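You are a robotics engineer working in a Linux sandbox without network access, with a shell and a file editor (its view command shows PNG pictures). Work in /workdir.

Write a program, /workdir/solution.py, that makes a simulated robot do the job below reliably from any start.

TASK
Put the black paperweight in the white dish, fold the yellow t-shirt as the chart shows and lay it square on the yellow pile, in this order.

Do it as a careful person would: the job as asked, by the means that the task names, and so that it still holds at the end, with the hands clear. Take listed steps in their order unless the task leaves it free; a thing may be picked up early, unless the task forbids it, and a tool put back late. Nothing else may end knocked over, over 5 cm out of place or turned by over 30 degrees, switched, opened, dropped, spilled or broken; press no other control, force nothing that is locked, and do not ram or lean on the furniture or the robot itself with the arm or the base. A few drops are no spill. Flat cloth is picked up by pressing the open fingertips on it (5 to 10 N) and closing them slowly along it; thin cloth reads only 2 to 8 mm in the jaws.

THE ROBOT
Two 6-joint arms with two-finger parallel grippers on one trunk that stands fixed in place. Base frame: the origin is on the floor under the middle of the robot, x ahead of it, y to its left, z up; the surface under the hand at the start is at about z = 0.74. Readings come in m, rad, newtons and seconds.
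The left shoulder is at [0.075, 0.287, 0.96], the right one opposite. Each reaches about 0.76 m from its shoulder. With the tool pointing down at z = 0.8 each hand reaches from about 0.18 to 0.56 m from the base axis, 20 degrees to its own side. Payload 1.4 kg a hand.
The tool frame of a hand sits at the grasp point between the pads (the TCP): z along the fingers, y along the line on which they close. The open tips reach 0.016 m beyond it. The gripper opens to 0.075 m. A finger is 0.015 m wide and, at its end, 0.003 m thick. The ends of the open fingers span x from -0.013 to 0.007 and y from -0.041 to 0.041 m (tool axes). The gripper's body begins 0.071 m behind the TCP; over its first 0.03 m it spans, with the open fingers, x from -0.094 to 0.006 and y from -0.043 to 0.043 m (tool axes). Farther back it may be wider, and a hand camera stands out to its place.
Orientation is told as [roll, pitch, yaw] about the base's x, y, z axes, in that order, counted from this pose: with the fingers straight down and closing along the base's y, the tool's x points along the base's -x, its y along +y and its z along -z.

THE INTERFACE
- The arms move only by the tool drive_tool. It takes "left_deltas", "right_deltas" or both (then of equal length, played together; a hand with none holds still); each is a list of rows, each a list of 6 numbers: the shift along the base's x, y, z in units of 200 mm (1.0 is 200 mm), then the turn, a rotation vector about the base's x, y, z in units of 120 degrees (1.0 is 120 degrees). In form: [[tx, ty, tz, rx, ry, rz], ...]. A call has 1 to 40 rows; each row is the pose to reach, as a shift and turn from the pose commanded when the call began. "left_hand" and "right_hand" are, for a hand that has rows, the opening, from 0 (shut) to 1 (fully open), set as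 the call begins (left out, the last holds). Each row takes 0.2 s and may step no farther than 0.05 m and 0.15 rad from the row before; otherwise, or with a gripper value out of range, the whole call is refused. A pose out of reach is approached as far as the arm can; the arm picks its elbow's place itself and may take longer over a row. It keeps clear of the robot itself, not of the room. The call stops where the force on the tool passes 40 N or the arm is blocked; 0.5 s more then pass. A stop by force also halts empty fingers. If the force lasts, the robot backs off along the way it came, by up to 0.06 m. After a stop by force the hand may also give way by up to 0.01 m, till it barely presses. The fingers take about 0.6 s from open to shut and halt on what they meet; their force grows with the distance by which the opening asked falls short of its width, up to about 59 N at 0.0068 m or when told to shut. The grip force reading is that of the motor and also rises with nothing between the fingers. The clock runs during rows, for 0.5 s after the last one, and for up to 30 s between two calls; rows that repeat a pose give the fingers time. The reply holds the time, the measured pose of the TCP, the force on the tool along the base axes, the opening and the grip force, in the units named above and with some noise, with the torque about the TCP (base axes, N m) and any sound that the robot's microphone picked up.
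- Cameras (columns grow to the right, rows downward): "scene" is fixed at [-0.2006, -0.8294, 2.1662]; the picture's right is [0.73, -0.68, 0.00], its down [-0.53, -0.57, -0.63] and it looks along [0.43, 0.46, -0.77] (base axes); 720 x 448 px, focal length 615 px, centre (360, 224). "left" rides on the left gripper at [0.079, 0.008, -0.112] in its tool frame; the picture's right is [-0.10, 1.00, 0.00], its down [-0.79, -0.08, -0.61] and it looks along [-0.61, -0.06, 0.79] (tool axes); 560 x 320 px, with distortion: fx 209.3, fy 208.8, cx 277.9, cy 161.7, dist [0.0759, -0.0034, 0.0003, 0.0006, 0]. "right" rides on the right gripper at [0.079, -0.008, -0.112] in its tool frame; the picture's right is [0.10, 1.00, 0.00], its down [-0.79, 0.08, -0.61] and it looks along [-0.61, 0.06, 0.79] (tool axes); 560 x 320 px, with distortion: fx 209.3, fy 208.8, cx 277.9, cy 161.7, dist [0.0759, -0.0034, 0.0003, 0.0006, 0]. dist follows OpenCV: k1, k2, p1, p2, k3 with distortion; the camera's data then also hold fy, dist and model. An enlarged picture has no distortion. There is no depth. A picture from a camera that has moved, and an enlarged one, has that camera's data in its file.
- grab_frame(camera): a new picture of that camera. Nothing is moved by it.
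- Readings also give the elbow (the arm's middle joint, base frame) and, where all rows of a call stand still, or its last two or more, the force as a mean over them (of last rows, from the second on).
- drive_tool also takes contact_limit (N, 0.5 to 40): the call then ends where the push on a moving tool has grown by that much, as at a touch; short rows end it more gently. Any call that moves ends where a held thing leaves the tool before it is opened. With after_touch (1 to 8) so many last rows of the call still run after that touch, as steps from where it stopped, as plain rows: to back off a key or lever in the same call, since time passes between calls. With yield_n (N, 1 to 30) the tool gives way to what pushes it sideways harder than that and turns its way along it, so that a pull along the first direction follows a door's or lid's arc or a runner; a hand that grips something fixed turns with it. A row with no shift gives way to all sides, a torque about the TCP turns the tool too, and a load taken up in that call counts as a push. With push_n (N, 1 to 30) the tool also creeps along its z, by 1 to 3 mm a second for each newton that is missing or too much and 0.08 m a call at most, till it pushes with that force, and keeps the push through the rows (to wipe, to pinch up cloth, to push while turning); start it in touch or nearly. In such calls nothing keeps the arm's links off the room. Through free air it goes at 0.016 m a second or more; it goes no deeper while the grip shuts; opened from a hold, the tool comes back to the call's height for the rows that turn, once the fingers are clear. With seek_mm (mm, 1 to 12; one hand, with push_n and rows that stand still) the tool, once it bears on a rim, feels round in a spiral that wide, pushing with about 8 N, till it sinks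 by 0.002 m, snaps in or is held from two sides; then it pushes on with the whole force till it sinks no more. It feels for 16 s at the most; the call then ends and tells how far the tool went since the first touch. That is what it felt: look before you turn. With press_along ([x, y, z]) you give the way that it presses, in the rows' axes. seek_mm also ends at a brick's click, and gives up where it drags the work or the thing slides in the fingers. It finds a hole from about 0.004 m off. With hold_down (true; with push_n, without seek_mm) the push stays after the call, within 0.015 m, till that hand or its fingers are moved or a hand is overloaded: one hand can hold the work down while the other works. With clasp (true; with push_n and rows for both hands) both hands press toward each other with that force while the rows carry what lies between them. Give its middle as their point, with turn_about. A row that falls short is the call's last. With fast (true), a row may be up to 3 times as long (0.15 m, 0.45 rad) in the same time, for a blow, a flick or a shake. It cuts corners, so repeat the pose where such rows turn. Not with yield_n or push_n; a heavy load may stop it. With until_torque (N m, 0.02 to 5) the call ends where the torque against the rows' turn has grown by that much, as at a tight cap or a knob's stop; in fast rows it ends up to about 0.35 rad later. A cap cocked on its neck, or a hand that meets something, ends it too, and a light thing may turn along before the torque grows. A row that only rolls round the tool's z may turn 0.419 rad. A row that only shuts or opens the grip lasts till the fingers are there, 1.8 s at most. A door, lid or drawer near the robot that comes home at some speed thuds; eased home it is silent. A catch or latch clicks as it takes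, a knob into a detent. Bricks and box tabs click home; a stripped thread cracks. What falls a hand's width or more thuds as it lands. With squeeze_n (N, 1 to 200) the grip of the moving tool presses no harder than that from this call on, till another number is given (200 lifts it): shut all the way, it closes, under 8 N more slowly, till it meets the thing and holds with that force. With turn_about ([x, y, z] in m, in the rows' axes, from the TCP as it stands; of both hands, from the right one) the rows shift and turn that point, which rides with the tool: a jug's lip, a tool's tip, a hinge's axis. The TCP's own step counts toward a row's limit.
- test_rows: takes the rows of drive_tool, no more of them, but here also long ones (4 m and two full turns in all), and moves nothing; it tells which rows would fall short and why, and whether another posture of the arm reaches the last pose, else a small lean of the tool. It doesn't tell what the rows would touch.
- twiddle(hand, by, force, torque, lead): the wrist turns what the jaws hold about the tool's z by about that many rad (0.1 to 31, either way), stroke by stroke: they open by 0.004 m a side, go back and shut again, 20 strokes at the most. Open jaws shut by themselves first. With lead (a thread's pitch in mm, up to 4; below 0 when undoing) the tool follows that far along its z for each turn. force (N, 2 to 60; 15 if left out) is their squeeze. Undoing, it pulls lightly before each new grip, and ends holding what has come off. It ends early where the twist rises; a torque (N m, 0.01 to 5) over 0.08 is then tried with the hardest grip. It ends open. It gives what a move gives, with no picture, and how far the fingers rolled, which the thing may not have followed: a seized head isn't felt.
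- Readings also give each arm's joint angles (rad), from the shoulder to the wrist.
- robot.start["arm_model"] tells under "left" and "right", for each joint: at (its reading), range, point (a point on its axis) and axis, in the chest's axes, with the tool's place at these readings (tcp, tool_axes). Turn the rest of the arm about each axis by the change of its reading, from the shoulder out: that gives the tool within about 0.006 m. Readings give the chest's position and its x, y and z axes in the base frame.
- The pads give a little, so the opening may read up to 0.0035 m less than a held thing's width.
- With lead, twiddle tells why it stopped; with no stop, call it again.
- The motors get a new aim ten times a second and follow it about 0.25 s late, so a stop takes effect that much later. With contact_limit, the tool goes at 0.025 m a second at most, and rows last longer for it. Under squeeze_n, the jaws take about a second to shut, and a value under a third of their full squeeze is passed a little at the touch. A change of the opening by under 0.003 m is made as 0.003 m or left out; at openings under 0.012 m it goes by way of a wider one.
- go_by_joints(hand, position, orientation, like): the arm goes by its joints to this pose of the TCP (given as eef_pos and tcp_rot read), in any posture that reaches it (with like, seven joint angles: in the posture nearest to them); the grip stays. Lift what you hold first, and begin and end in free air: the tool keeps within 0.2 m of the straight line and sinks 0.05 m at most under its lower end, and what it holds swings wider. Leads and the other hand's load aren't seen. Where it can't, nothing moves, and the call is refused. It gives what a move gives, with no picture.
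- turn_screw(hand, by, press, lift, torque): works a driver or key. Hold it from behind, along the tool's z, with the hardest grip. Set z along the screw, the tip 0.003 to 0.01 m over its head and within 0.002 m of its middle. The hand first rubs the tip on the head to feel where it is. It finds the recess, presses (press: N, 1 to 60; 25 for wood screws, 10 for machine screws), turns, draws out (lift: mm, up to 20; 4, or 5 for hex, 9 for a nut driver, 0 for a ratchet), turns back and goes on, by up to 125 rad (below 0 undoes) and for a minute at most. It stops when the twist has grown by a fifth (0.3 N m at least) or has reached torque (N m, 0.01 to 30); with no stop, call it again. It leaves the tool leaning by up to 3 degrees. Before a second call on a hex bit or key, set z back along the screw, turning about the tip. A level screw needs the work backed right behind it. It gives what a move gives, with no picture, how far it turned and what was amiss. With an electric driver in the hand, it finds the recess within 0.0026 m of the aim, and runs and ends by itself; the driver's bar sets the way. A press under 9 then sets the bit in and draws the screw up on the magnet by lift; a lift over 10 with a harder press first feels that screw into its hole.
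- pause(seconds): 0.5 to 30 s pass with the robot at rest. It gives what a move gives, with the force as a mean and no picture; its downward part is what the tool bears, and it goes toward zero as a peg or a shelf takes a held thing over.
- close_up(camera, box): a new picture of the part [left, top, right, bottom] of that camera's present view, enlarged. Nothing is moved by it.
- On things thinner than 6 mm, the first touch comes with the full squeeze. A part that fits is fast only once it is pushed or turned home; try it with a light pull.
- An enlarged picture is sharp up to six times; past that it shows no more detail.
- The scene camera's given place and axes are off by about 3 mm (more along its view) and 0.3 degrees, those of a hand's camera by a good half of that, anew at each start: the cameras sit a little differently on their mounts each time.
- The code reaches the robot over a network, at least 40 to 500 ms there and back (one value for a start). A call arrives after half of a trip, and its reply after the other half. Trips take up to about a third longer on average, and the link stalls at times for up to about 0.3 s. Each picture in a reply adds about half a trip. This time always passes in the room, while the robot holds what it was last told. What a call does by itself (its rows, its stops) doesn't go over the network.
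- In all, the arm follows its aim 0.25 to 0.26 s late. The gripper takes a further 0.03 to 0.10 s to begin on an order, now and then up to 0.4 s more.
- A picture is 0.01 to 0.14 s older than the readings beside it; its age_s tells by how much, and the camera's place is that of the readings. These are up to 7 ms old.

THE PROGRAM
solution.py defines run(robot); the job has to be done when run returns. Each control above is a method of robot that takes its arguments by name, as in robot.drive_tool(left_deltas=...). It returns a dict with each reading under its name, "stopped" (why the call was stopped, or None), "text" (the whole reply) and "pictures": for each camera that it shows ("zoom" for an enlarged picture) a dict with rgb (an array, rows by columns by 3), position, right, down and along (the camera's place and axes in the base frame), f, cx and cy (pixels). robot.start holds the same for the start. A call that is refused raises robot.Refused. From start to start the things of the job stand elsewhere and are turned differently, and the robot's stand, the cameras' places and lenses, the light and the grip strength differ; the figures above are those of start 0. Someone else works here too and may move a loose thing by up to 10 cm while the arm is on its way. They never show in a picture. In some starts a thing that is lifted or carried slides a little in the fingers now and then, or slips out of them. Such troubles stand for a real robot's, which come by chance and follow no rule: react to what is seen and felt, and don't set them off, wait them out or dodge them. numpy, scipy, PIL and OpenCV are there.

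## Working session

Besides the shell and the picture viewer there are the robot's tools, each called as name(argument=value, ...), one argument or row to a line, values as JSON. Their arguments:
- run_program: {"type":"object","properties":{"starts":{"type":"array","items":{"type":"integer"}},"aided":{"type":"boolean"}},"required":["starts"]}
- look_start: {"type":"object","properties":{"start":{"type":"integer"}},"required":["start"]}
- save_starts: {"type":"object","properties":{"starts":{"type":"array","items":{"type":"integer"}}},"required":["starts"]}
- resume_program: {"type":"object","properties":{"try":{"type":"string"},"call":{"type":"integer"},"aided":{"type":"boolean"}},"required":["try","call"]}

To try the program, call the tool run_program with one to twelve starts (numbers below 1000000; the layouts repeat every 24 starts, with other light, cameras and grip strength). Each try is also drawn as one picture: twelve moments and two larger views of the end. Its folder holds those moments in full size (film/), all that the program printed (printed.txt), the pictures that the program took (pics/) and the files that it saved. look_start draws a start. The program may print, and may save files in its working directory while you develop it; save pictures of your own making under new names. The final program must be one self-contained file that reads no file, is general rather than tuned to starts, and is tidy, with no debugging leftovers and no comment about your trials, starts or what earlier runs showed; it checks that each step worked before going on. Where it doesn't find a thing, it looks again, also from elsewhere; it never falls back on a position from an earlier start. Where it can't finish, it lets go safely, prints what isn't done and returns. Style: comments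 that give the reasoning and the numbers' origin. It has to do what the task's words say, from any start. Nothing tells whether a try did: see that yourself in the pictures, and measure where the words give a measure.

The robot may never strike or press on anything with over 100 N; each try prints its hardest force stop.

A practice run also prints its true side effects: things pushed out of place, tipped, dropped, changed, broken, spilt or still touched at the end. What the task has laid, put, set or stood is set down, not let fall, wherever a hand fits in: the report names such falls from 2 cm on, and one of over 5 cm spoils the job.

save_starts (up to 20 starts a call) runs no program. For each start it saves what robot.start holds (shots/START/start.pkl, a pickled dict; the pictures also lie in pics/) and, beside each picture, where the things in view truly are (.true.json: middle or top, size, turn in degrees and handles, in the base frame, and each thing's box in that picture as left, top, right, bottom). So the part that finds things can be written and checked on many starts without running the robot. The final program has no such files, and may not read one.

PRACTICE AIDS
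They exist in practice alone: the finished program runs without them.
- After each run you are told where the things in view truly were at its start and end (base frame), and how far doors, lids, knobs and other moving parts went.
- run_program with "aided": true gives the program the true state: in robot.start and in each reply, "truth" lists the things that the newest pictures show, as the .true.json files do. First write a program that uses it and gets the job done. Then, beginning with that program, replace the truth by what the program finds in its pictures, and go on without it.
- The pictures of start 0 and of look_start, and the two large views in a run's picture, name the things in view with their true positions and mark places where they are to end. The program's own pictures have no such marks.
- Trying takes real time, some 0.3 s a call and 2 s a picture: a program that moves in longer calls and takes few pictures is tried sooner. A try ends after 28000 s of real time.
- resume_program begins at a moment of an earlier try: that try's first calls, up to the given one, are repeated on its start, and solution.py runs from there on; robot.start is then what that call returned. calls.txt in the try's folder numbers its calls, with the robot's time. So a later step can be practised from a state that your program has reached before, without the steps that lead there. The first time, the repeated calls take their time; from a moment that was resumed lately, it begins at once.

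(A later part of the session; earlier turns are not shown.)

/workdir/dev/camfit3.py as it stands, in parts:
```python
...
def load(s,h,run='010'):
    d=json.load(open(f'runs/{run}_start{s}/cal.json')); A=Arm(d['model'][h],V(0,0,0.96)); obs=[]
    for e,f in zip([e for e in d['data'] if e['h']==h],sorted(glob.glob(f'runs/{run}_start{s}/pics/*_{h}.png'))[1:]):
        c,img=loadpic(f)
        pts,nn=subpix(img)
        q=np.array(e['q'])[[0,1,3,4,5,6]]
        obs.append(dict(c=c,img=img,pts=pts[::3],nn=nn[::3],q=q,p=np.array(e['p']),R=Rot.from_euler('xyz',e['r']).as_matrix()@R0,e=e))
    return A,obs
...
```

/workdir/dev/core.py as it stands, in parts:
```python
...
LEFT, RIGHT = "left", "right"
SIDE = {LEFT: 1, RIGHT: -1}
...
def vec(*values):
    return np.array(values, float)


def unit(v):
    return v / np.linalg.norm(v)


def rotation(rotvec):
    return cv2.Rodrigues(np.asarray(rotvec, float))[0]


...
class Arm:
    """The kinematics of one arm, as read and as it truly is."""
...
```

```bash
cd /workdir; ls; ls dev runs; cat dev/core.py
```

```text
dev
pics
runs
shots
solution.py
start0
dev:
build.py
camfit.py
camfit2.py
camfit3.py
camfit4.py
cols.py
core.py
dbg.py
e1.py
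e2.py
e3.py
e4.py
e5.py
e6.py
e7.py
e8.py
fitcal.py
fitcal2.py
fitcal3.py
grid.py
kin.py
lib0.py
lib1.py
off.py
rect.py
sheet.py
t1.py
tmpl.py

runs:
002_start0
004_start5
005_start5
006_start5
007_start5
008_start24
008_start5
009_start1
009_start24
009_start27
009_start4
009_start5
009_start6
010_start2
010_start24
010_start27
010_start3
010_start4
010_start5
011_start1
011_start11
011_start24
011_start25
011_start27
011_start3
011_start30
011_start6
012_start1
012_start11
012_start3
012_start6
from collections import namedtuple

import cv2
import numpy as np
from scipy.optimize import least_squares
from scipy.spatial import cKDTree
from scipy.spatial.transform import Rotation

LEFT, RIGHT = "left", "right"
SIDE = {LEFT: 1, RIGHT: -1}
TABLE = 0.74
FULL_OPENING = 0.075
UP = np.array([0.0, 0.0, 1.0])
# Tool axes with the fingers straight down and closing along the base's y.
FINGERS_DOWN = np.diag([-1.0, 1.0, -1.0])
# The middle of the fingers' ends, in the tool frame (from the robot's description).
TIP = np.array([-0.003, 0.0, 0.016])

# The joints act as springs (N m/rad) behind dry friction, which leaves each so many
# rad short of its aim. Both follow from comparing the commands with the readings.
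STIFFNESS = np.array([80.0, 80.0, 80.0, 13.0, 10.0, 10.0])
FRICTION = np.array([0.003, 0.020, 0.012, 0.010, 0.011, 0.011])

# A goal for a hand: where the fingertips truly are, the tool's axes, and how hard (N)
# the tips press down.
Pose = namedtuple("Pose", "tip axes press", defaults=[0.0])


class Trouble(Exception):
    """A step did not work and cannot be put right."""


def vec(*values):
    return np.array(values, float)


def unit(v):
    return v / np.linalg.norm(v)


def rotation(rotvec):
    return cv2.Rodrigues(np.asarray(rotvec, float))[0]


def turn_between(a, b):
    """The rotation vector that takes the axes a to the axes b."""
    return Rotation.from_matrix(b @ a.T).as_rotvec()


def heading(degrees):
    return vec(np.cos(np.radians(degrees)), np.sin(np.radians(degrees)), 0)


def bearing(v):
    return np.degrees(np.arctan2(v[1], v[0]))


def tool_axes(yaw, tilt=0.0, roll=0.0):
    """Fingers down, their tips swung toward the heading yaw by tilt and to its left by
    roll (degrees). With no roll the jaws close on a level line across that heading."""
    turn = Rotation.from_euler("ZXY", [yaw, roll, -tilt], degrees=True)
    return turn.as_matrix() @ FINGERS_DOWN


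class Frame:
    """A place on the table: u runs along the heading yaw, v to its left."""

    def __init__(self, x, y, yaw):
        self.origin, self.yaw = vec(x, y, TABLE), yaw
        self.u, self.v = heading(yaw), heading(yaw + 90)

    def __call__(self, u, v, height=0.0):
        return self.origin + u * self.u + v * self.v + height * UP

    def local(self, points):
        return (np.asarray(points) - self.origin) @ np.c_[self.u, self.v]


class Arm:
    """The kinematics of one arm, as read and as it truly is."""

    # The true arm differs from the read one by an offset of each joint (6 values), by
    # a shift of the fingertips in mid reach (3) and one of the camera on its mount (3).
    # These are their usual sizes, from the robot's description.
    USUAL_ERROR = np.r_[np.radians([0.8, 0.8, 0.8, 2.5, 2.5, 2.0]), 0.005, 0.005, 0.0015, [0.002] * 3]

    def __init__(self, name, model, chest):
        self.name = name
        self.joints = [i for i, (low, high) in enumerate(model["range"]) if high > low]
        self.zero, self.limits, self.points, self.axes = (
            np.array(model[key])[self.joints] for key in ("at", "range", "point", "axis"))
        self.points = self.points + chest
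        self.axes /= np.linalg.norm(self.axes, axis=1, keepdims=True)
        self.tcp = np.array(model["tcp"]) + chest
        self.tool = Rotation.from_matrix(np.array(model["tool_axes"]).T).as_matrix()
        self.base = self.points[0] * [1, 1, 0]
        self.error = np.zeros(12)
        self.mid_jacobian = np.zeros((3, 6))
        ahead = -20 * SIDE[name]
        self.mid, _ = self.solve(Pose(self.base + 0.45 * heading(ahead) + TABLE * UP, tool_axes(ahead)), self.zero)
        self.mid_jacobian = self.read_pose(self.mid)[2][:3]

    def read_pose(self, q):
        """The TCP, the tool's axes and the fingertips' Jacobian that the readings q imply."""
        turn, shift, points, axes = np.eye(3), np.zeros(3), [], []
        for point, axis, angle in zip(self.points, self.axes, q - self.zero):
            points.append(turn @ point + shift)
            axes.append(turn @ axis)
            turn = turn @ rotation(axis * angle)
            shift = points[-1] - turn @ point
        tcp, tool, axes = turn @ self.tcp + shift, turn @ self.tool, np.array(axes)
        return tcp, tool, np.r_[np.cross(axes, tcp + tool @ TIP - np.array(points)).T, axes.T]

    def true_pose(self, q, error=None):
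        """The true fingertips, tool axes and Jacobian at the readings q."""
        error = self.error if error is None else error
        tcp, tool, jacobian = self.read_pose(q + error[:6])
        return tcp + tool @ TIP + error[6:9] - self.mid_jacobian @ error[:6], tool, jacobian

    def solve(self, pose, q, margin=0.0):
        """The readings that bring the hand truly to the pose, and by how much they miss it."""
        low, high = self.limits[:, 0] + margin, self.limits[:, 1] - margin
        # The elbow is nearly straight at 0.5 rad, and the arm then follows badly.
        low[2] = 0.45 + margin
        weight = np.repeat([1.0, 0.3], 3)
        for _ in range(40):
            tip, tool, jacobian = self.true_pose(q)
            miss = weight * np.r_[pose.tip - tip, turn_between(tool, pose.axes)]
            if np.abs(miss).max() < 1e-4:
                break
            jacobian = weight[:, None] * jacobian
            step = jacobian.T @ np.linalg.solve(jacobian @ jacobian.T + 1e-4 * np.eye(6), miss)
            q = np.clip(q + step * min(1.0, 0.4 / np.abs(step).max()), low, high)
        return q, np.linalg.norm(miss)

    def reaches(self, pose):
        return self.solve(pose, self.mid, margin=0.05)[1] < 1e-3

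    def bearing(self, point):
        return bearing(point - self.base)


class Hands:
    """Moves both arms through true fingertip poses."""

    def __init__(self, robot):
        self.robot, self.state = robot, dict(robot.start)
        chest = np.array(self.state["chest position"])
        self.arm = {h: Arm(h, self.state["arm_model"][h], chest) for h in SIDE}
        self.command, self.aim, self.lead, self.goal = {}, {}, {}, {}
        for hand in SIDE:
            self.start_from_reading(hand)

    def call(self, control, **arguments):
        reply = getattr(self.robot, control)(**arguments)
        self.state.update(reply)
        return reply

    def angles(self, hand):
        return np.array(self.state[hand + "_joint angles"])[self.arm[hand].joints]

    def reading(self, hand):
        turn = Rotation.from_euler("xyz", self.state[hand + "_tcp_rot"]).as_matrix()
        return np.array(self.state[hand + "_eef_pos"]), turn @ FINGERS_DOWN

    def where(self, hand):
        return Pose(*self.arm[hand].true_pose(self.angles(hand))[:2])

    def opening(self, hand):
        return self.state[hand + "_opening"]

    def start_from_reading(self, hand):
        """At the start and after a stop the robot's command is its measured pose."""
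        self.command[hand] = self.reading(hand)
        self.aim[hand], self.lead[hand] = self.angles(hand), np.zeros(6)
        self.goal[hand] = self.where(hand)

    def command_for(self, hand, pose):
        """The pose to command so that the soft joints end at the wanted one: each is
        led by its friction, and wound up by the torque that the press takes."""
        arm = self.arm[hand]
        q, _ = arm.solve(pose, self.aim[hand])
        q = q - arm.true_pose(q)[2][2] * pose.press / STIFFNESS
        # The friction changes sides within the first 0.004 rad of a move.
        self.lead[hand] = np.clip(self.lead[hand] + (q - self.aim[hand]) / 0.002, -1, 1)
        self.aim[hand] = q
        return arm.read_pose(q + FRICTION * self.lead[hand])[:2]

    def move(self, paths, speed=0.2, opening=None, rest=0, **options):
        """Takes the hands together through their lists of poses, at no more than speed
        (m/s), and stays for rest rows. The opening (m) is set first. Returns why the
        robot stopped short, or None."""
        paths = {h: [path] if isinstance(path, Pose) else path for h, path in paths.items()}
        rows = {h: [] for h in paths}
        for ends in zip(*paths.values()):
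            starts = [self.goal[h] for h in paths]
            # A row lasts 0.2 s. A turn of 1 rad counts as a way of 0.25 m.
            way = max(max(np.linalg.norm(b.tip - a.tip), 0.25 * np.linalg.norm(turn_between(a.axes, b.axes)),
                          0.004 * abs(b.press - a.press)) for a, b in zip(starts, ends))
            steps = max(1, int(np.ceil(way / (0.2 * speed))))
            for step in range(1, steps + 1):
                aims = [self.command_for(h, between(a, b, step / steps)) for h, a, b in zip(paths, starts, ends)]
                lasts = [rows[h][-1] if rows[h] else self.command[h] for h in paths]
                # The robot takes steps of up to 0.05 m and 0.15 rad.
                parts = max(max(np.linalg.norm(b[0] - a[0]) / 0.049, np.linalg.norm(turn_between(a[1], b[1])) / 0.147)
                            for a, b in zip(lasts, aims))
                parts = max(1, int(np.ceil(parts)))
                for hand, a, b in zip(paths, lasts, aims):
                    rows[hand] += [between(Pose(*a), Pose(*b), (i + 1) / parts)[:2] for i in range(parts)]
            self.goal.update(zip(paths, ends))
        for hand in paths:
            rows[hand] += rows[hand][-1:] * rest
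            if opening is not None:
                options[hand + "_hand"] = (opening[hand] if isinstance(opening, dict) else opening) / FULL_OPENING
        while any(rows.values()):
            for hand in paths:
                tcp, tool = self.command[hand]
                part, rows[hand] = rows[hand][:40], rows[hand][40:]
                options[hand + "_deltas"] = [
                    np.r_[(p - tcp) / 0.2, turn_between(tool, axes) / np.radians(120)].tolist() for p, axes in part]
                self.command[hand] = part[-1]
            reply = self.call("drive_tool", **options)
            if reply["stopped"]:
                for hand in paths:
                    self.start_from_reading(hand)
                return reply["stopped"]
        return None

    def shift(self, hands, by, **options):
        return self.move({h: Pose(self.goal[h].tip + by, self.goal[h].axes) for h in hands}, **options)

    def set_opening(self, hands, opening, **options):
        return self.move({h: self.goal[h] for h in hands}, opening=opening, **options)

    def reachable(self, hand, tip, yaw, least=0.0, most=50.0, roll=0.0):
        """The pose at tip with the least outward tilt that the arm reaches."""
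        for tilt in np.arange(least, most + 1, 2.5):
            pose = Pose(tip, tool_axes(yaw, tilt, roll))
            if self.arm[hand].reaches(pose):
                break
        return pose

    def look(self, hand):
        picture = self.call("grab_frame", camera=hand)["pictures"][hand]
        return View(picture, self.arm[hand], self.angles(hand), *self.reading(hand))


def between(a, b, share):
    return Pose(a.tip + share * (b.tip - a.tip), rotation(share * turn_between(a.axes, b.axes)) @ a.axes,
                a.press + share * (b.press - a.press))


# ---------------------------------------------------------------------------- seeing

# Lack of blue, as a share of the brightness: about 0.28 on the cloth and under 0.08 on
# the table, whatever the light. The cloth's edge is half way.
YELLOW = 0.165


def sample(image, pixels):
    """The image's values at these (column, row) places; pixel centres lie at halves."""
    at = np.asarray(pixels, np.float32) - 0.5
    flat = at.ndim == 2
    values = cv2.remap(image, at[None] if flat else at, None, cv2.INTER_LINEAR, borderMode=cv2.BORDER_CONSTANT)
    return values[0] if flat else values


class View:
    """A picture of a hand camera, placed by the present calibration of its arm."""

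    def __init__(self, picture, arm, angles, tcp, tool):
        self.arm, self.angles = arm, angles
        self.mount = tool.T @ (picture["position"] - tcp) - TIP
        self.mount_axes = tool.T @ np.c_[picture["right"], picture["down"], picture["along"]]
        self.lens = np.array([[picture["f"], 0, picture["cx"]],
                              [0, picture.get("fy", picture["f"]), picture["cy"]], [0, 0, 1]])
        self.distortion = np.array(picture.get("dist", np.zeros(5)), float)
        self.rgb = cv2.GaussianBlur(picture["rgb"].astype(np.float32), (0, 0), 0.7)
        red, green, blue = cv2.split(self.rgb)
        self.yellow = (np.minimum(red, 1.15 * green) - blue) / (red + green + blue + 30)
        self.yellow[green < 0.72 * red] = 0  # brown wood is no cloth
        self.edge_rays, self.beside_rays = self.cloth_edges()

    def camera(self, error=None):
        error = self.arm.error if error is None else error
        tip, tool, _ = self.arm.true_pose(self.angles, error)
        return tip + tool @ (self.mount + error[9:]), tool @ self.mount_axes

    def rays(self, pixels):
        if not len(pixels):
            return np.zeros((0, 3))
        flat = cv2.undistortPoints(np.asarray(pixels, float).reshape(-1, 1, 2), self.lens, self.distortion)[:, 0]
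        return np.c_[flat, np.ones(len(flat))]

    def on_plane(self, rays, z, error=None):
        """Where the rays meet the height z; rays near the horizon end far away."""
        place, axes = self.camera(error)
        rays = rays @ axes.T
        return place + rays * ((place[2] - z) / np.maximum(-rays[:, 2], 0.05))[:, None]

    def pixels(self, points):
        place, axes = self.camera()
        seen = (points - place) @ axes
        flat = seen[..., :2] / np.maximum(seen[..., 2:], 1e-3)
        square = (flat ** 2).sum(-1, keepdims=True)
        # The tangential terms move a point by under half a pixel; past the picture's
        # corners the radial ones would fold back.
        k1, k2 = self.distortion[:2]
        flat = flat * np.where(square < 4, 1 + k1 * square + k2 * square ** 2, 2)
        return flat * np.diag(self.lens)[:2] + self.lens[:2, 2]

    def cloth_edges(self):
        """Rays to where yellow cloth borders on the table, and to one pixel farther out."""
        contours, _ = cv2.findContours((self.yellow > YELLOW).astype(np.uint8), cv2.RETR_LIST, cv2.CHAIN_APPROX_NONE)
        points = [contour[::2, 0] + 0.5 for contour in contours if len(contour) > 60]
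        if not points:
            return np.zeros((2, 0, 3))
        points = np.vstack(points)
        smooth = cv2.GaussianBlur(self.yellow, (0, 0), 1.2)
        outward = -np.c_[sample(cv2.Sobel(smooth, -1, 1, 0), points), sample(cv2.Sobel(smooth, -1, 0, 1), points)]
        outward /= np.linalg.norm(outward, axis=1, keepdims=True) + 1e-9
        here, next_out = sample(self.yellow, points), sample(self.yellow, points + outward)
        points = points + outward * np.clip((here - YELLOW) / np.maximum(here - next_out, 1e-3), 0, 1.5)[:, None]
        # The table is about 0.8 as bright as the cloth, the fingers in front of it 0.3.
        inside, outside = (sample(self.rgb, points + side * outward)[:, 1] for side in (-3, 3))
        good = (outside > 0.55 * inside) & (sample(self.yellow, points + 4 * outward) < 0.75 * YELLOW)
        good &= (points > 4).all(1) & (points < np.array(self.yellow.shape[::-1]) - 4).all(1)
        return self.rays(points[good]), self.rays(points[good] + outward[good])

    def outline(self, low, high):
        """The cloth's edges in the base frame, for cloth that bulges between the heights
        low and high: the camera sees the foot of a side that faces it, else the top.
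        Gives the points, their outward normals and the size of a pixel across each."""
        place = self.camera()[0]
        points = self.on_plane(self.edge_rays, high)
        along = np.cross(self.edge_rays, np.c_[(self.beside_rays - self.edge_rays)[:, 1::-1] * [1, -1], 0 * points[:, 0]])
        normals = along @ self.camera()[1].T * [1, 1, 0]
        across = self.on_plane(self.beside_rays, high) - points
        pixel = (across * normals).sum(1) / (np.linalg.norm(normals, axis=1) + 1e-12)
        normals = normals * (np.sign(pixel) / (np.linalg.norm(normals, axis=1) + 1e-12))[:, None]
        heights = np.where(((place - points) * normals).sum(1) > 0, low, high)
        return self.on_plane(self.edge_rays, heights), normals, np.abs(pixel) + 1e-9


class Shape:
    """A closed outline, as close points with their outward normals."""

    def __init__(self, corners):
        self.corners = np.array(corners, float)
        points, normals = [], []
        for a, b in zip(self.corners, np.roll(self.corners, -1, axis=0)):
            count = max(1, int(np.linalg.norm(b - a) / 0.002))
            points += [a + (b - a) * (i + 0.5) / count for i in range(count)]
            normals += [unit(vec(a[1] - b[1], b[0] - a[0]))] * count
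        self.points, self.normals = np.array(points), np.array(normals)
        # Edges that face another way count as farther off: 0.03 m for a radian.
        self.tree = cKDTree(np.c_[self.points, 0.03 * self.normals])

    def match(self, frame, points, normals, gate):
        """Which edge points lie within gate of this outline, and the nearest place on it."""
        local, facing = frame.local(points), frame.local(frame.origin + normals)
        nearest = self.tree.query(np.c_[local, 0.03 * facing])[1]
        good = np.linalg.norm(local - self.points[nearest], axis=1) < gate
        return good & ((facing * self.normals[nearest]).sum(1) > 0.8), nearest


# Half of the flat shirt's outline (u from the hem, v from the middle), as the cameras
# measure it: hem corner, armpit, cuff, shoulder, collar.
HALF_SHIRT = [(0, 0.1668), (0.262, 0.1672), (0.249, 0.205), (0.341, 0.262), (0.392, 0.180), (0.420, 0.108),
              (0.432, 0.078), (0.446, 0.055), (0.439, 0.036), (0.434, 0.015)]
FLAT_SHIRT = Shape(HALF_SHIRT + [(u, -v) for u, v in HALF_SHIRT[::-1]])
SHIRT_HEIGHTS = TABLE + 0.001, TABLE + 0.004


def calibrate(views, shirt, gates, anchor=None):
    """Fits the flat shirt's place and the errors of the arms to the views together.
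    Returns the shirt's frame and the number of edge points that agree with it."""
    arms = list({view.arm.name: view.arm for view in views}.values())
    usual = np.tile(Arm.USUAL_ERROR, len(arms))
    for gate in gates:
        matches = []
        for view in views:
            points, normals, pixel = view.outline(*SHIRT_HEIGHTS)
            good, nearest = FLAT_SHIRT.match(shirt, points, normals, gate + 2 * pixel)
            # Neighbouring points err alike, so each counts as much less sure than a pixel.
            doubt = 4 * np.hypot(pixel[good], 0.001)
            matches.append((view, view.edge_rays[good], points[good, 2], nearest[good], doubt))

        def misfit(x):
            frame, errors = Frame(*x[:3]), dict(zip(arms, x[3:].reshape(-1, 12)))
            parts = []
            for view, rays, heights, nearest, doubt in matches:
                off = frame.local(view.on_plane(rays, heights, errors[view.arm])) - FLAT_SHIRT.points[nearest]
                off = (off * FLAT_SHIRT.normals[nearest]).sum(1)
                parts.append(off / doubt / (1 + (3 * off / gate) ** 2) ** 0.25)
            if anchor is not None: parts.append((x[:3] - anchor) / [0.0005, 0.0005, 0.1])
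            return np.concatenate(parts + [x[3:] / usual])

        x = np.concatenate([shirt.origin[:2], [shirt.yaw]] + [arm.error for arm in arms])
        x = least_squares(misfit, x, x_scale=np.r_[0.01, 0.01, 1.0, usual], max_nfev=3).x
        shirt = Frame(*x[:3])
        for arm, error in zip(arms, x[3:].reshape(-1, 12)):
            arm.error = error
    return shirt, [len(match[1]) for match in matches]


def rough_shirt(view):
    """Where the flat shirt's outline best covers the edges in this view."""
    points, normals, _ = view.outline(*SHIRT_HEIGHTS)
    near = np.linalg.norm(points - view.camera()[0], axis=1) < 0.6
    points, normals = points[near], normals[near]
    best, cell = (0, None), 0.01
    # Each edge point votes for the places of the hem's middle that would explain it.
    for yaw in range(-20, 21, 4):
        frame = Frame(0, 0, yaw)
        axes = np.array([frame.u[:2], frame.v[:2]])
        seen, known = np.nonzero(normals[:, :2] @ (FLAT_SHIRT.normals[::5] @ axes).T > 0.96)
        places = points[seen, :2] - FLAT_SHIRT.points[::5][known] @ axes
        votes, xs, ys = np.histogram2d(*places.T, bins=(np.arange(0, 0.6, cell), np.arange(-0.4, 0.6, cell)))
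        votes = cv2.GaussianBlur(votes, (0, 0), 1.5)
        i, j = np.unravel_index(votes.argmax(), votes.shape)
        if votes[i, j] > best[0]:
            best = votes[i, j], Frame(xs[i] + cell / 2, ys[j] + cell / 2, yaw)
    return best[1]
```

```bash
cd /workdir; cat dev/dbg.py dev/e7.py dev/e8.py dev/build.py
```

```text
# ---- development helpers
import time, json
np.set_printoptions(precision=4, suppress=True, linewidth=190)
KEYS = __KEYS__
class Dbg(Hands):
    def __init__(s, robot):
        super().__init__(robot); s.n=0; s.t0=time.time(); s.f=open('log.txt','w'); s.scene=robot.start.get('pictures',{}).get('scene'); s.tr={}; s.note(robot.start)
        p=np.r_[robot.start['left_eef_pos'],robot.start['right_eef_pos']]
        s.start=min(KEYS,key=lambda k:np.linalg.norm(p-KEYS[k]))
    def note(s,r):
        for o in r.get('truth',[]):
            if o['name']=='folded yellow t-shirt' and o['centre'][2]<0.76: continue
            s.tr[o['name']]=o
    def say(s,*a): print(*a,file=s.f,flush=True)
    def call(s, control, **kw):
        r=super().call(control,**kw); s.n+=1; s.note(r)
        for l in r['text'].split('\n'):
            if 'reach' in l or 'stopped' in l or 'sound' in l or 'hear' in l or 'left the' in l: s.say(f'   !![{s.n}]',l[:330])
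        return r
    def move(s, paths, tag='', **kw):
        r=super().move(paths,**kw)
        if tag: s.say(f"[{s.n}] {tag:8} t={s.state['time']:.0f} w={time.time()-s.t0:.0f} "+' | '.join(f"{h[0]} {s.where(h).tip.round(3)} e={((s.where(h).tip-s.goal[h].tip)*1e3).round().astype(int)} {np.degrees(np.linalg.norm(turn_between(s.where(h).axes,s.goal[h].axes))):.0f}d F={np.round(s.state[h+'_wrist_force']).astype(int)} o={s.opening(h)*1e3:.1f}" for h in paths))
        return r
    def zoom(s, p, half=0.15):
        if s.scene is None: s.scene = s.call('grab_frame',camera='scene')['pictures']['scene']
        c = s.scene
        d = np.array(p)-c['position']; z = d@c['along']
        u = c['cx']+c['f']*(d@c['right'])/z; v = c['cy']+c['f']*(d@c['down'])/z; w = c['f']*half/z
        try: s.call('close_up', camera='scene', box=[int(max(0,u-w*1.6)), int(max(0,v-w)), int(min(720,u+w*1.6)), int(min(448,v+w))])
        except Exception as e: s.say('zoom',e)
    def tips(s,h,name=None):
        p=s.call('close_up',camera=h,box=[170,60,390,200])['pictures']['zoom']
        if name: s.save(name,p['rgb'])
    def save(s,name,rgb): cv2.imwrite(f'{s.n:03d}_{name}.png',np.clip(rgb,0,255).astype(np.uint8)[...,::-1])
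    def true_shirt(s):
        c=np.array(s.tr['yellow t-shirt']['own_corners']); o=(c[0]+c[1])/2; return Frame(o[0],o[1],bearing((c[2]+c[3])/2-o))
    def top(s,name,views,F,u=(-0.05,0.5),v=(-0.28,0.28),z=0.005,marks=()):
        U,W=np.meshgrid(np.arange(u[1],u[0],-0.001),np.arange(v[1],v[0],-0.001),indexing='ij')
        P=F.origin+U[...,None]*F.u+W[...,None]*F.v+z*UP; out=[]
        for w in views:
            im=np.clip(sample(w.rgb,w.pixels(P)),0,255).astype(np.uint8)
            for m in marks: cv2.polylines(im,[np.array([((v[1]-b)*1e3,(u[1]-a)*1e3) for a,b in m]).round().astype(np.int32)],True,(255,0,0),1)
            out.append(im)
        s.save(name,np.hstack(out))

def survey(b):
    b.move({LEFT:b.reachable(LEFT,vec(0.38,0.24,0.94),-75),RIGHT:b.reachable(RIGHT,vec(0.36,-0.14,0.94),80)},rest=1,tag='v1')
    views=[b.look(h) for h in SIDE]
    S=rough_shirt(views[0]); T=b.true_shirt(); anchor=np.r_[T.origin[:2],T.yaw]
    S,n=calibrate(views,S,(0.06,0.04,0.02,0.01))
    e=lambda S:np.r_[(S.origin-T.origin)[:2]*1e3,S.yaw-T.yaw].round(1)
    b.say('shirt',e(S),n)
    for u,v,z,turn,tilt in ((0.27,0.19,0.87,-40,0),(0.12,0.15,0.9,30,-5),(0.09,0.16,0.83,-40,-10)):
        g={}
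        for h,sg in SIDE.items():
            p=S(u,sg*v,z-TABLE); p[0]=max(p[0],0.27); g[h]=b.reachable(h,p,b.arm[h].bearing(p)+sg*turn,tilt)
        b.move(g,rest=1,tag='v')
        views+=[b.look(h) for h in SIDE]
        S,n=calibrate(views,S,(0.025,0.01,0.005)); b.say('shirt',e(S),n)
    S,n=calibrate(views,S,(0.01,0.005),anchor)
    b.say('cal',{h:b.arm[h].error.round(5).tolist() for h in SIDE})
    return S
def settle(b,hands):
    """one correction of the resting error"""
    off={h:b.where(h).tip-b.goal[h].tip for h in hands}
    return off
def pinch(b,g,opening,force=7):
    hs=list(g)
    b.move({h:Pose(p.tip+0.05*UP,p.axes) for h,p in g.items()},opening=opening,tag='above')
    b.move({h:Pose(p.tip+0.012*UP,p.axes) for h,p in g.items()},speed=0.1,tag='low')
    for h in hs: b.tips(h,'a'+h[0])
    b.move({h:[p,Pose(p.tip,p.axes,force)] for h,p in g.items()},speed=0.06,tag='press')
    b.set_opening(hs,0,squeeze_n=30,rest=3,tag='pinch')
    for h in hs: b.tips(h,'b'+h[0])
VAR={1:(0.008,0.03,0,0.02),25:(0.014,0.022,0,0.02),6:(0.002,0.036,0,0.02),30:(0.008,0.03,35,0.02),3:(0.008,0.03,0,0.055),27:(0.014,0.022,0,0.055),11:(0.002,0.036,35,0.055),24:(0.005,0.022,0,0.055)}
def side(b,S,sg,fold=0.09):
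    inside,opening,roll,along=VAR[b.start]
    tip,low=vec(0.341,0.262),vec(0.249,0.205); t=unit(low-tip); n=vec(-t[1],t[0]); n*=-np.sign(n[1])
    far=tip+along*t+inside*n
    near=vec(max(0.015,(0.19 if sg<0 else 0.228)-S.origin[0]),0.1668-(inside if sg<0 else 0.009))
    G={LEFT:far,RIGHT:near}
    def pose(h,s,lift=0):
        u,v=G[h]; r=v-fold
        z=0.001+lift+np.interp(s,[0,0.1,0.3,0.5,0.7,0.9,1],np.array([0,0.35,0.68,0.75,0.55,0.2,0])*r+np.array([0,5,10,12,12,12,8])*1e-3)
        p=S(u,sg*(v-2*r*s),z)
        if h==LEFT: return b.reachable(h,p,S.yaw+sg*31 if (sg<0 or s<0.01) else S.yaw+31-45*s,least=10,most=47)
        if sg<0: return b.reachable(h,p,S.yaw+10,least=-15 if p[0]<0.26 else 0,roll=-roll*min(1,1.5*s))
        return b.reachable(h,p,85,least=20,most=47)
    pinch(b,{h:pose(h,0) for h in G},opening)
    b.move({h:[pose(h,s) for s in (0,0.1,0.3,0.5)] for h in G},speed=0.12,tag='half')
    b.zoom(S(0.22,0),0.2)
    for h in G: b.tips(h,'c'+h[0])
    b.move({h:[pose(h,s) for s in (0.7,0.9,1)] for h in G},speed=0.12,tag='over')
    b.set_opening(G,0.025,tag='open')
    b.move({h:pose(h,1,0.06) for h in G},tag='up')
    b.zoom(S(0.22,0),0.2)
    b.move({LEFT:b.reachable(LEFT,S(0.3,0.12,0.17),-70),RIGHT:b.reachable(RIGHT,S(0.1,-0.15,0.17),80)},opening=0.075,rest=1,tag='away')
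    b.top('top',[b.look(h) for h in SIDE],S,marks=[[(0,0.09),(0.43,0.09),(0.43,-0.09),(0,-0.09)]])
    b.say(b.tr['yellow t-shirt'])
def run(robot):
    b=Dbg(robot); S=survey(b)
    b.move({LEFT:b.reachable(LEFT,S(0.3,0.0,0.12),-25),RIGHT:b.reachable(RIGHT,vec(0.27,S.origin[1]-0.2,0.84),10)},tag='ready')
    side(b,S,-1)
    b.move({LEFT:b.reachable(LEFT,S(0.3,0.24,0.12),20),RIGHT:b.reachable(RIGHT,vec(0.28,S.origin[1]+0.05,0.86),85)},tag='ready')
    side(b,S,1)

def run(robot):
    b=Dbg(robot); rng=np.random.default_rng(b.start); out=[]
    b.move({LEFT:b.reachable(LEFT,vec(0.33,0.25,0.9),0),RIGHT:b.reachable(RIGHT,vec(0.33,-0.25,0.9),0)},rest=2,tag='v1')
    def rand(h,c=None):
        while True:
            p=vec(rng.uniform(0.19,0.62),rng.uniform(-0.15,0.35)*SIDE[h],rng.uniform(0.745,0.9)) if c is None else c+rng.normal(size=3)*[0.2,0.15,0.03]
            if p[0]<0.19 or p[2]<0.745: continue
            P=Pose(p,tool_axes(b.arm[h].bearing(p)+rng.uniform(-90,90),rng.uniform(-20,50),rng.uniform(-10,10)))
            if b.arm[h].reaches(P): return P
    t0=time.time()
    for k in range(260):
        if time.time()-t0>420: break
        g={LEFT:rand(LEFT)}; g[RIGHT]=rand(RIGHT,g[LEFT].tip if k%2 else None)
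        if k%5==0: g[rng.choice([LEFT,RIGHT])]=None
        args={}; rec={}
        for h in SIDE:
            if g[h] is None: rec[h]=[b.angles(h).tolist()]*40; continue
            tcp,tool=b.command[h]; rows=[]; q=b.angles(h); rec[h]=[]
            for i in range(40):
                P=between(b.goal[h],g[h],(i+1)/40); q,_=b.arm[h].solve(P,q); rec[h].append(q.round(4).tolist())
                rows.append(np.r_[(P.tip-P.axes@TIP-tcp)/0.2,turn_between(tool,P.axes)/np.radians(120)].tolist())
            args[h+'_deltas']=rows
        try: r=robot.test_rows(**args)
        except Exception as e: b.say('ref',e); continue
        out.append(dict(q=rec,text=r['text']))
        if k<6: b.say(r['text'][:1500])
    json.dump(dict(data=out,model=robot.start['arm_model']),open('col.json','w')); print(len(out))
import sys,glob,pickle,os
K={}
for d in glob.glob('/workdir/shots/*/start.pkl'):
    st=pickle.load(open(d,'rb')); K[int(d.split('/')[-2])]=list(st['left_eef_pos'])+list(st['right_eef_pos'])
s=''.join(open(f'/workdir/dev/{n}.py').read() for n in sys.argv[1:]).replace('__KEYS__',repr(K))
compile(s,'solution.py','exec'); open('/workdir/solution.py','w').write(s)
```

```bash
cd /workdir; python3 - <<'E'
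import json,collections,re
c=collections.Counter()
ex={}
for s in (1,6,3,11):
    d=json.load(open(f'runs/012_start{s}/col.json'))
    for r in d['data']:
        k=re.sub(r'[-\d.]+','#',r['text'])
        c[k]+=1; ex[k]=r['text']
for k,n in c.most_common(14): print(n,ex[k][:700].replace('\n',' || '),'\n')
print(len(c))
print(json.dumps(d['model']['left']))
E
```

```text
815 every row is in reach 

15 left hand would fall short: row 35, 36, 37 (row 35: the arm would meet the other arm; short by 0.004 m and 0.017 rad; another posture of the arm reaches the last pose) || right hand would fall short: row 36, 37 (row 36: the arm would meet the other arm; short by 0.007 m and 0.017 rad; another posture of the arm reaches the last pose) 

10 right hand would fall short: row 40 (row 40: the arm would meet the other arm; short by 0.005 m and 0.017 rad; another posture of the arm reaches the last pose) 

8 left hand would fall short: row 30 (row 30: the arm would meet the other arm; short by 0.004 m and 0.017 rad; another posture of the arm reaches the last pose) 

7 right hand would fall short: row 39, 40 (row 39: the arm would meet the robot's body; short by 0.008 m and 0.052 rad; no clear posture reaches the last pose from here; it does with the tool turned by [0.07, 0.244, -0.035] rad about the base axes) 

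7 left hand would fall short: row 40 (row 40: the arm would meet the robot's body; short by 0.003 m and 0.035 rad; no clear posture reaches the last pose from here; it does with the tool turned by [0.0, 0.244, -0.105] rad about the base axes) 

6 right hand would fall short: row 38, 39, 40 (row 38: the arm would meet the robot's body; short by 0.004 m and 0.017 rad; no clear posture reaches the last pose from here; it does with the tool turned by [-0.314, 0.419, 0.087] rad about the base axes) 

6 right hand would fall short: row 39, 40 (row 39: the arm would meet the other arm; short by 0.009 m and 0.052 rad; no clear posture reaches the last pose from here; it does with the tool turned by [0.175, -0.175, -0.105] rad about the base axes) 

6 right hand would fall short: row 36, 37, 38, 39, 40 (row 36: the arm would meet the robot's body; short by 0.008 m and 0.017 rad; no clear posture reaches the last pose from here; it does with the tool turned by [0.052, 0.262, -0.017] rad about the base axes) 

6 left hand would fall short: row 27, 28 (row 27: the arm would meet the other arm; short by 0.012 m and 0.035 rad; another posture of the arm reaches the last pose) || right hand would fall short: row 26, 27 (row 26: the arm would meet the other arm; short by 0.008 m and 0.052 rad; another posture of the arm reaches the last pose) 

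6 left hand would fall short: row 36, 37, 38, 39, 40 (row 36: the arm would meet the robot's body; short by 0.004 m and 0.017 rad; no clear posture reaches the last pose from here; it does with the tool turned by [0.07, 0.244, -0.035] rad about the base axes) 

6 left hand would fall short: row 33 (row 33: the arm would meet the other arm; short by 0.006 m and 0.017 rad; another posture of the arm reaches the last pose) || right hand would fall short: row 32, 33 (row 32: the arm would meet the other arm; short by 0.004 m and 0.017 rad; another posture of the arm reaches the last pose) 

5 right hand would fall short: row 35, 36, 37, 38, 39, 40 (row 35: the arm would meet the robot's body; short by 0.004 m and 0.052 rad; no clear posture reaches the last pose from here; it does with the tool turned by [-0.017, 0.192, 0.175] rad about the base axes) 

5 left hand would fall short: row 39, 40 (row 39: the arm would meet the other arm; short by 0.003 m and 0.017 rad; another posture of the arm reaches the last pose) 

96
{"at": [0.77807, 0.30788, 0.0, 1.58109, 1.24756, 1.58092, 0.7648], "range": [[-2.58309, 3.01942], [-1.53589, 2.05949], [0.0, 0.0], [0.03491, 3.05433], [-1.53589, 1.53589], [0.03491, 3.10669], [-2.05949, 2.05949]], "point": [[0.06, 0.3, -0.0409], [0.0742, 0.2859, 0.0], [0.0742, 0.2859, 0.0], [0.1312, 0.2298, 0.2516], [0.3103, 0.0533, 0.2319], [0.3388, 0.0253, 0.1581], [0.311, 0.0532, 0.1226]], "axis": [[0.0, 0.0, -1.0], [0.7018, 0.7123, 0.0], [0.0, 0.0, 0.0], [0.7018, 0.7123, 0.0], [0.7018, 0.7123, 0.0], [0.7123, -0.7018, 0.0051], [-0.0107, -0.0037, 0.9999]], "slides": [false, false, false, false, false, false, false], "tcp": [0.2684, 0.0542, -0.0088], "tool_axes": [[-0.9999, 0.0131, -0.0107], [0.0131, 0.9999, 0.0038], [0.0107, 0.0037, -0.9999]]}
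```

```bash
cd /workdir; cat > dev/gfit.py <<'E'
import json,re,sys,pickle
exec(open('/workdir/dev/core.py').read())
np.set_printoptions(precision=3,suppress=True,linewidth=170)
def frames(arm,q):
    turn,shift,P,A=np.eye(3),np.zeros(3),[],[]
    for point,axis,angle in zip(arm.points,arm.axes,q-arm.zero):
        P.append(turn@point+shift); A.append(turn@axis); turn=turn@rotation(axis*angle); shift=P[-1]-turn@point
    tcp,tool=turn@arm.tcp+shift,turn@arm.tool
    def F(o,x,y):
        x=unit(x); y=unit(y-x*(x@y)); return np.c_[x,y,np.cross(x,y),o]
    return np.array([F(P[2],P[2]-P[1],A[2]),F(P[3],P[3]-P[2],A[3]),F(P[4],A[4],A[3]),F(P[5],A[4],A[5]),np.c_[tool,tcp]])
if __name__=='__main__':
  ok=[];hit=[];bok=[];bhit=[]
  for s in (1,6,3,11):
    d=json.load(open(f'runs/012_start{s}/col.json')); arms={h:Arm(h,d['model'][h],vec(0,0,0.96)) for h in SIDE}
    for r in d['data']:
        m=re.findall(r'(left|right) hand would fall short: row [^(]*\(row (\d+): ([^;]*)',r['text'])
        first=min([int(x[1]) for x in m],default=41)
        f=lambda i:np.array([frames(arms[h],np.array(r['q'][h][i-1])) for h in SIDE])
        for i in range(first-2,8,-5): ok.append(f(i))
        for h,i,why in m:
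            i=int(i)
            if 'other arm' in why and i==first: hit.append((f(i-1),f(i))); break
        for h,i,why in m:
            if 'body' in why and int(i)==first: bhit.append((f(first-1)[int(h==RIGHT)],f(first)[int(h==RIGHT)]))
  pickle.dump((np.array(ok),np.array(hit),np.array(bhit)),open('/tmp/g.pkl','wb')); print(len(ok),len(hit),len(bhit))
  F=frames(arms[LEFT],arms[LEFT].zero); print(F)
E
python3 dev/gfit.py
```

```text
6848 115 111
[[[ 0.216  0.702 -0.679  0.131]
  [-0.212  0.712  0.669  0.23 ]
  [ 0.953 -0.     0.303  1.212]]

 [[ 0.71   0.702  0.056  0.31 ]
  [-0.7    0.712 -0.055  0.053]
  [-0.078 -0.     0.997  1.192]]

 [[ 0.712  0.702 -0.004  0.339]
  [-0.702  0.712  0.004  0.025]
  [ 0.005  0.     1.     1.118]]

 [[ 0.712 -0.011 -0.702  0.311]
  [-0.702 -0.004 -0.712  0.053]
  [ 0.005  1.    -0.01   1.083]]

 [[-1.     0.013  0.011  0.268]
  [ 0.013  1.     0.004  0.054]
  [-0.011  0.004 -1.     0.951]]]
```

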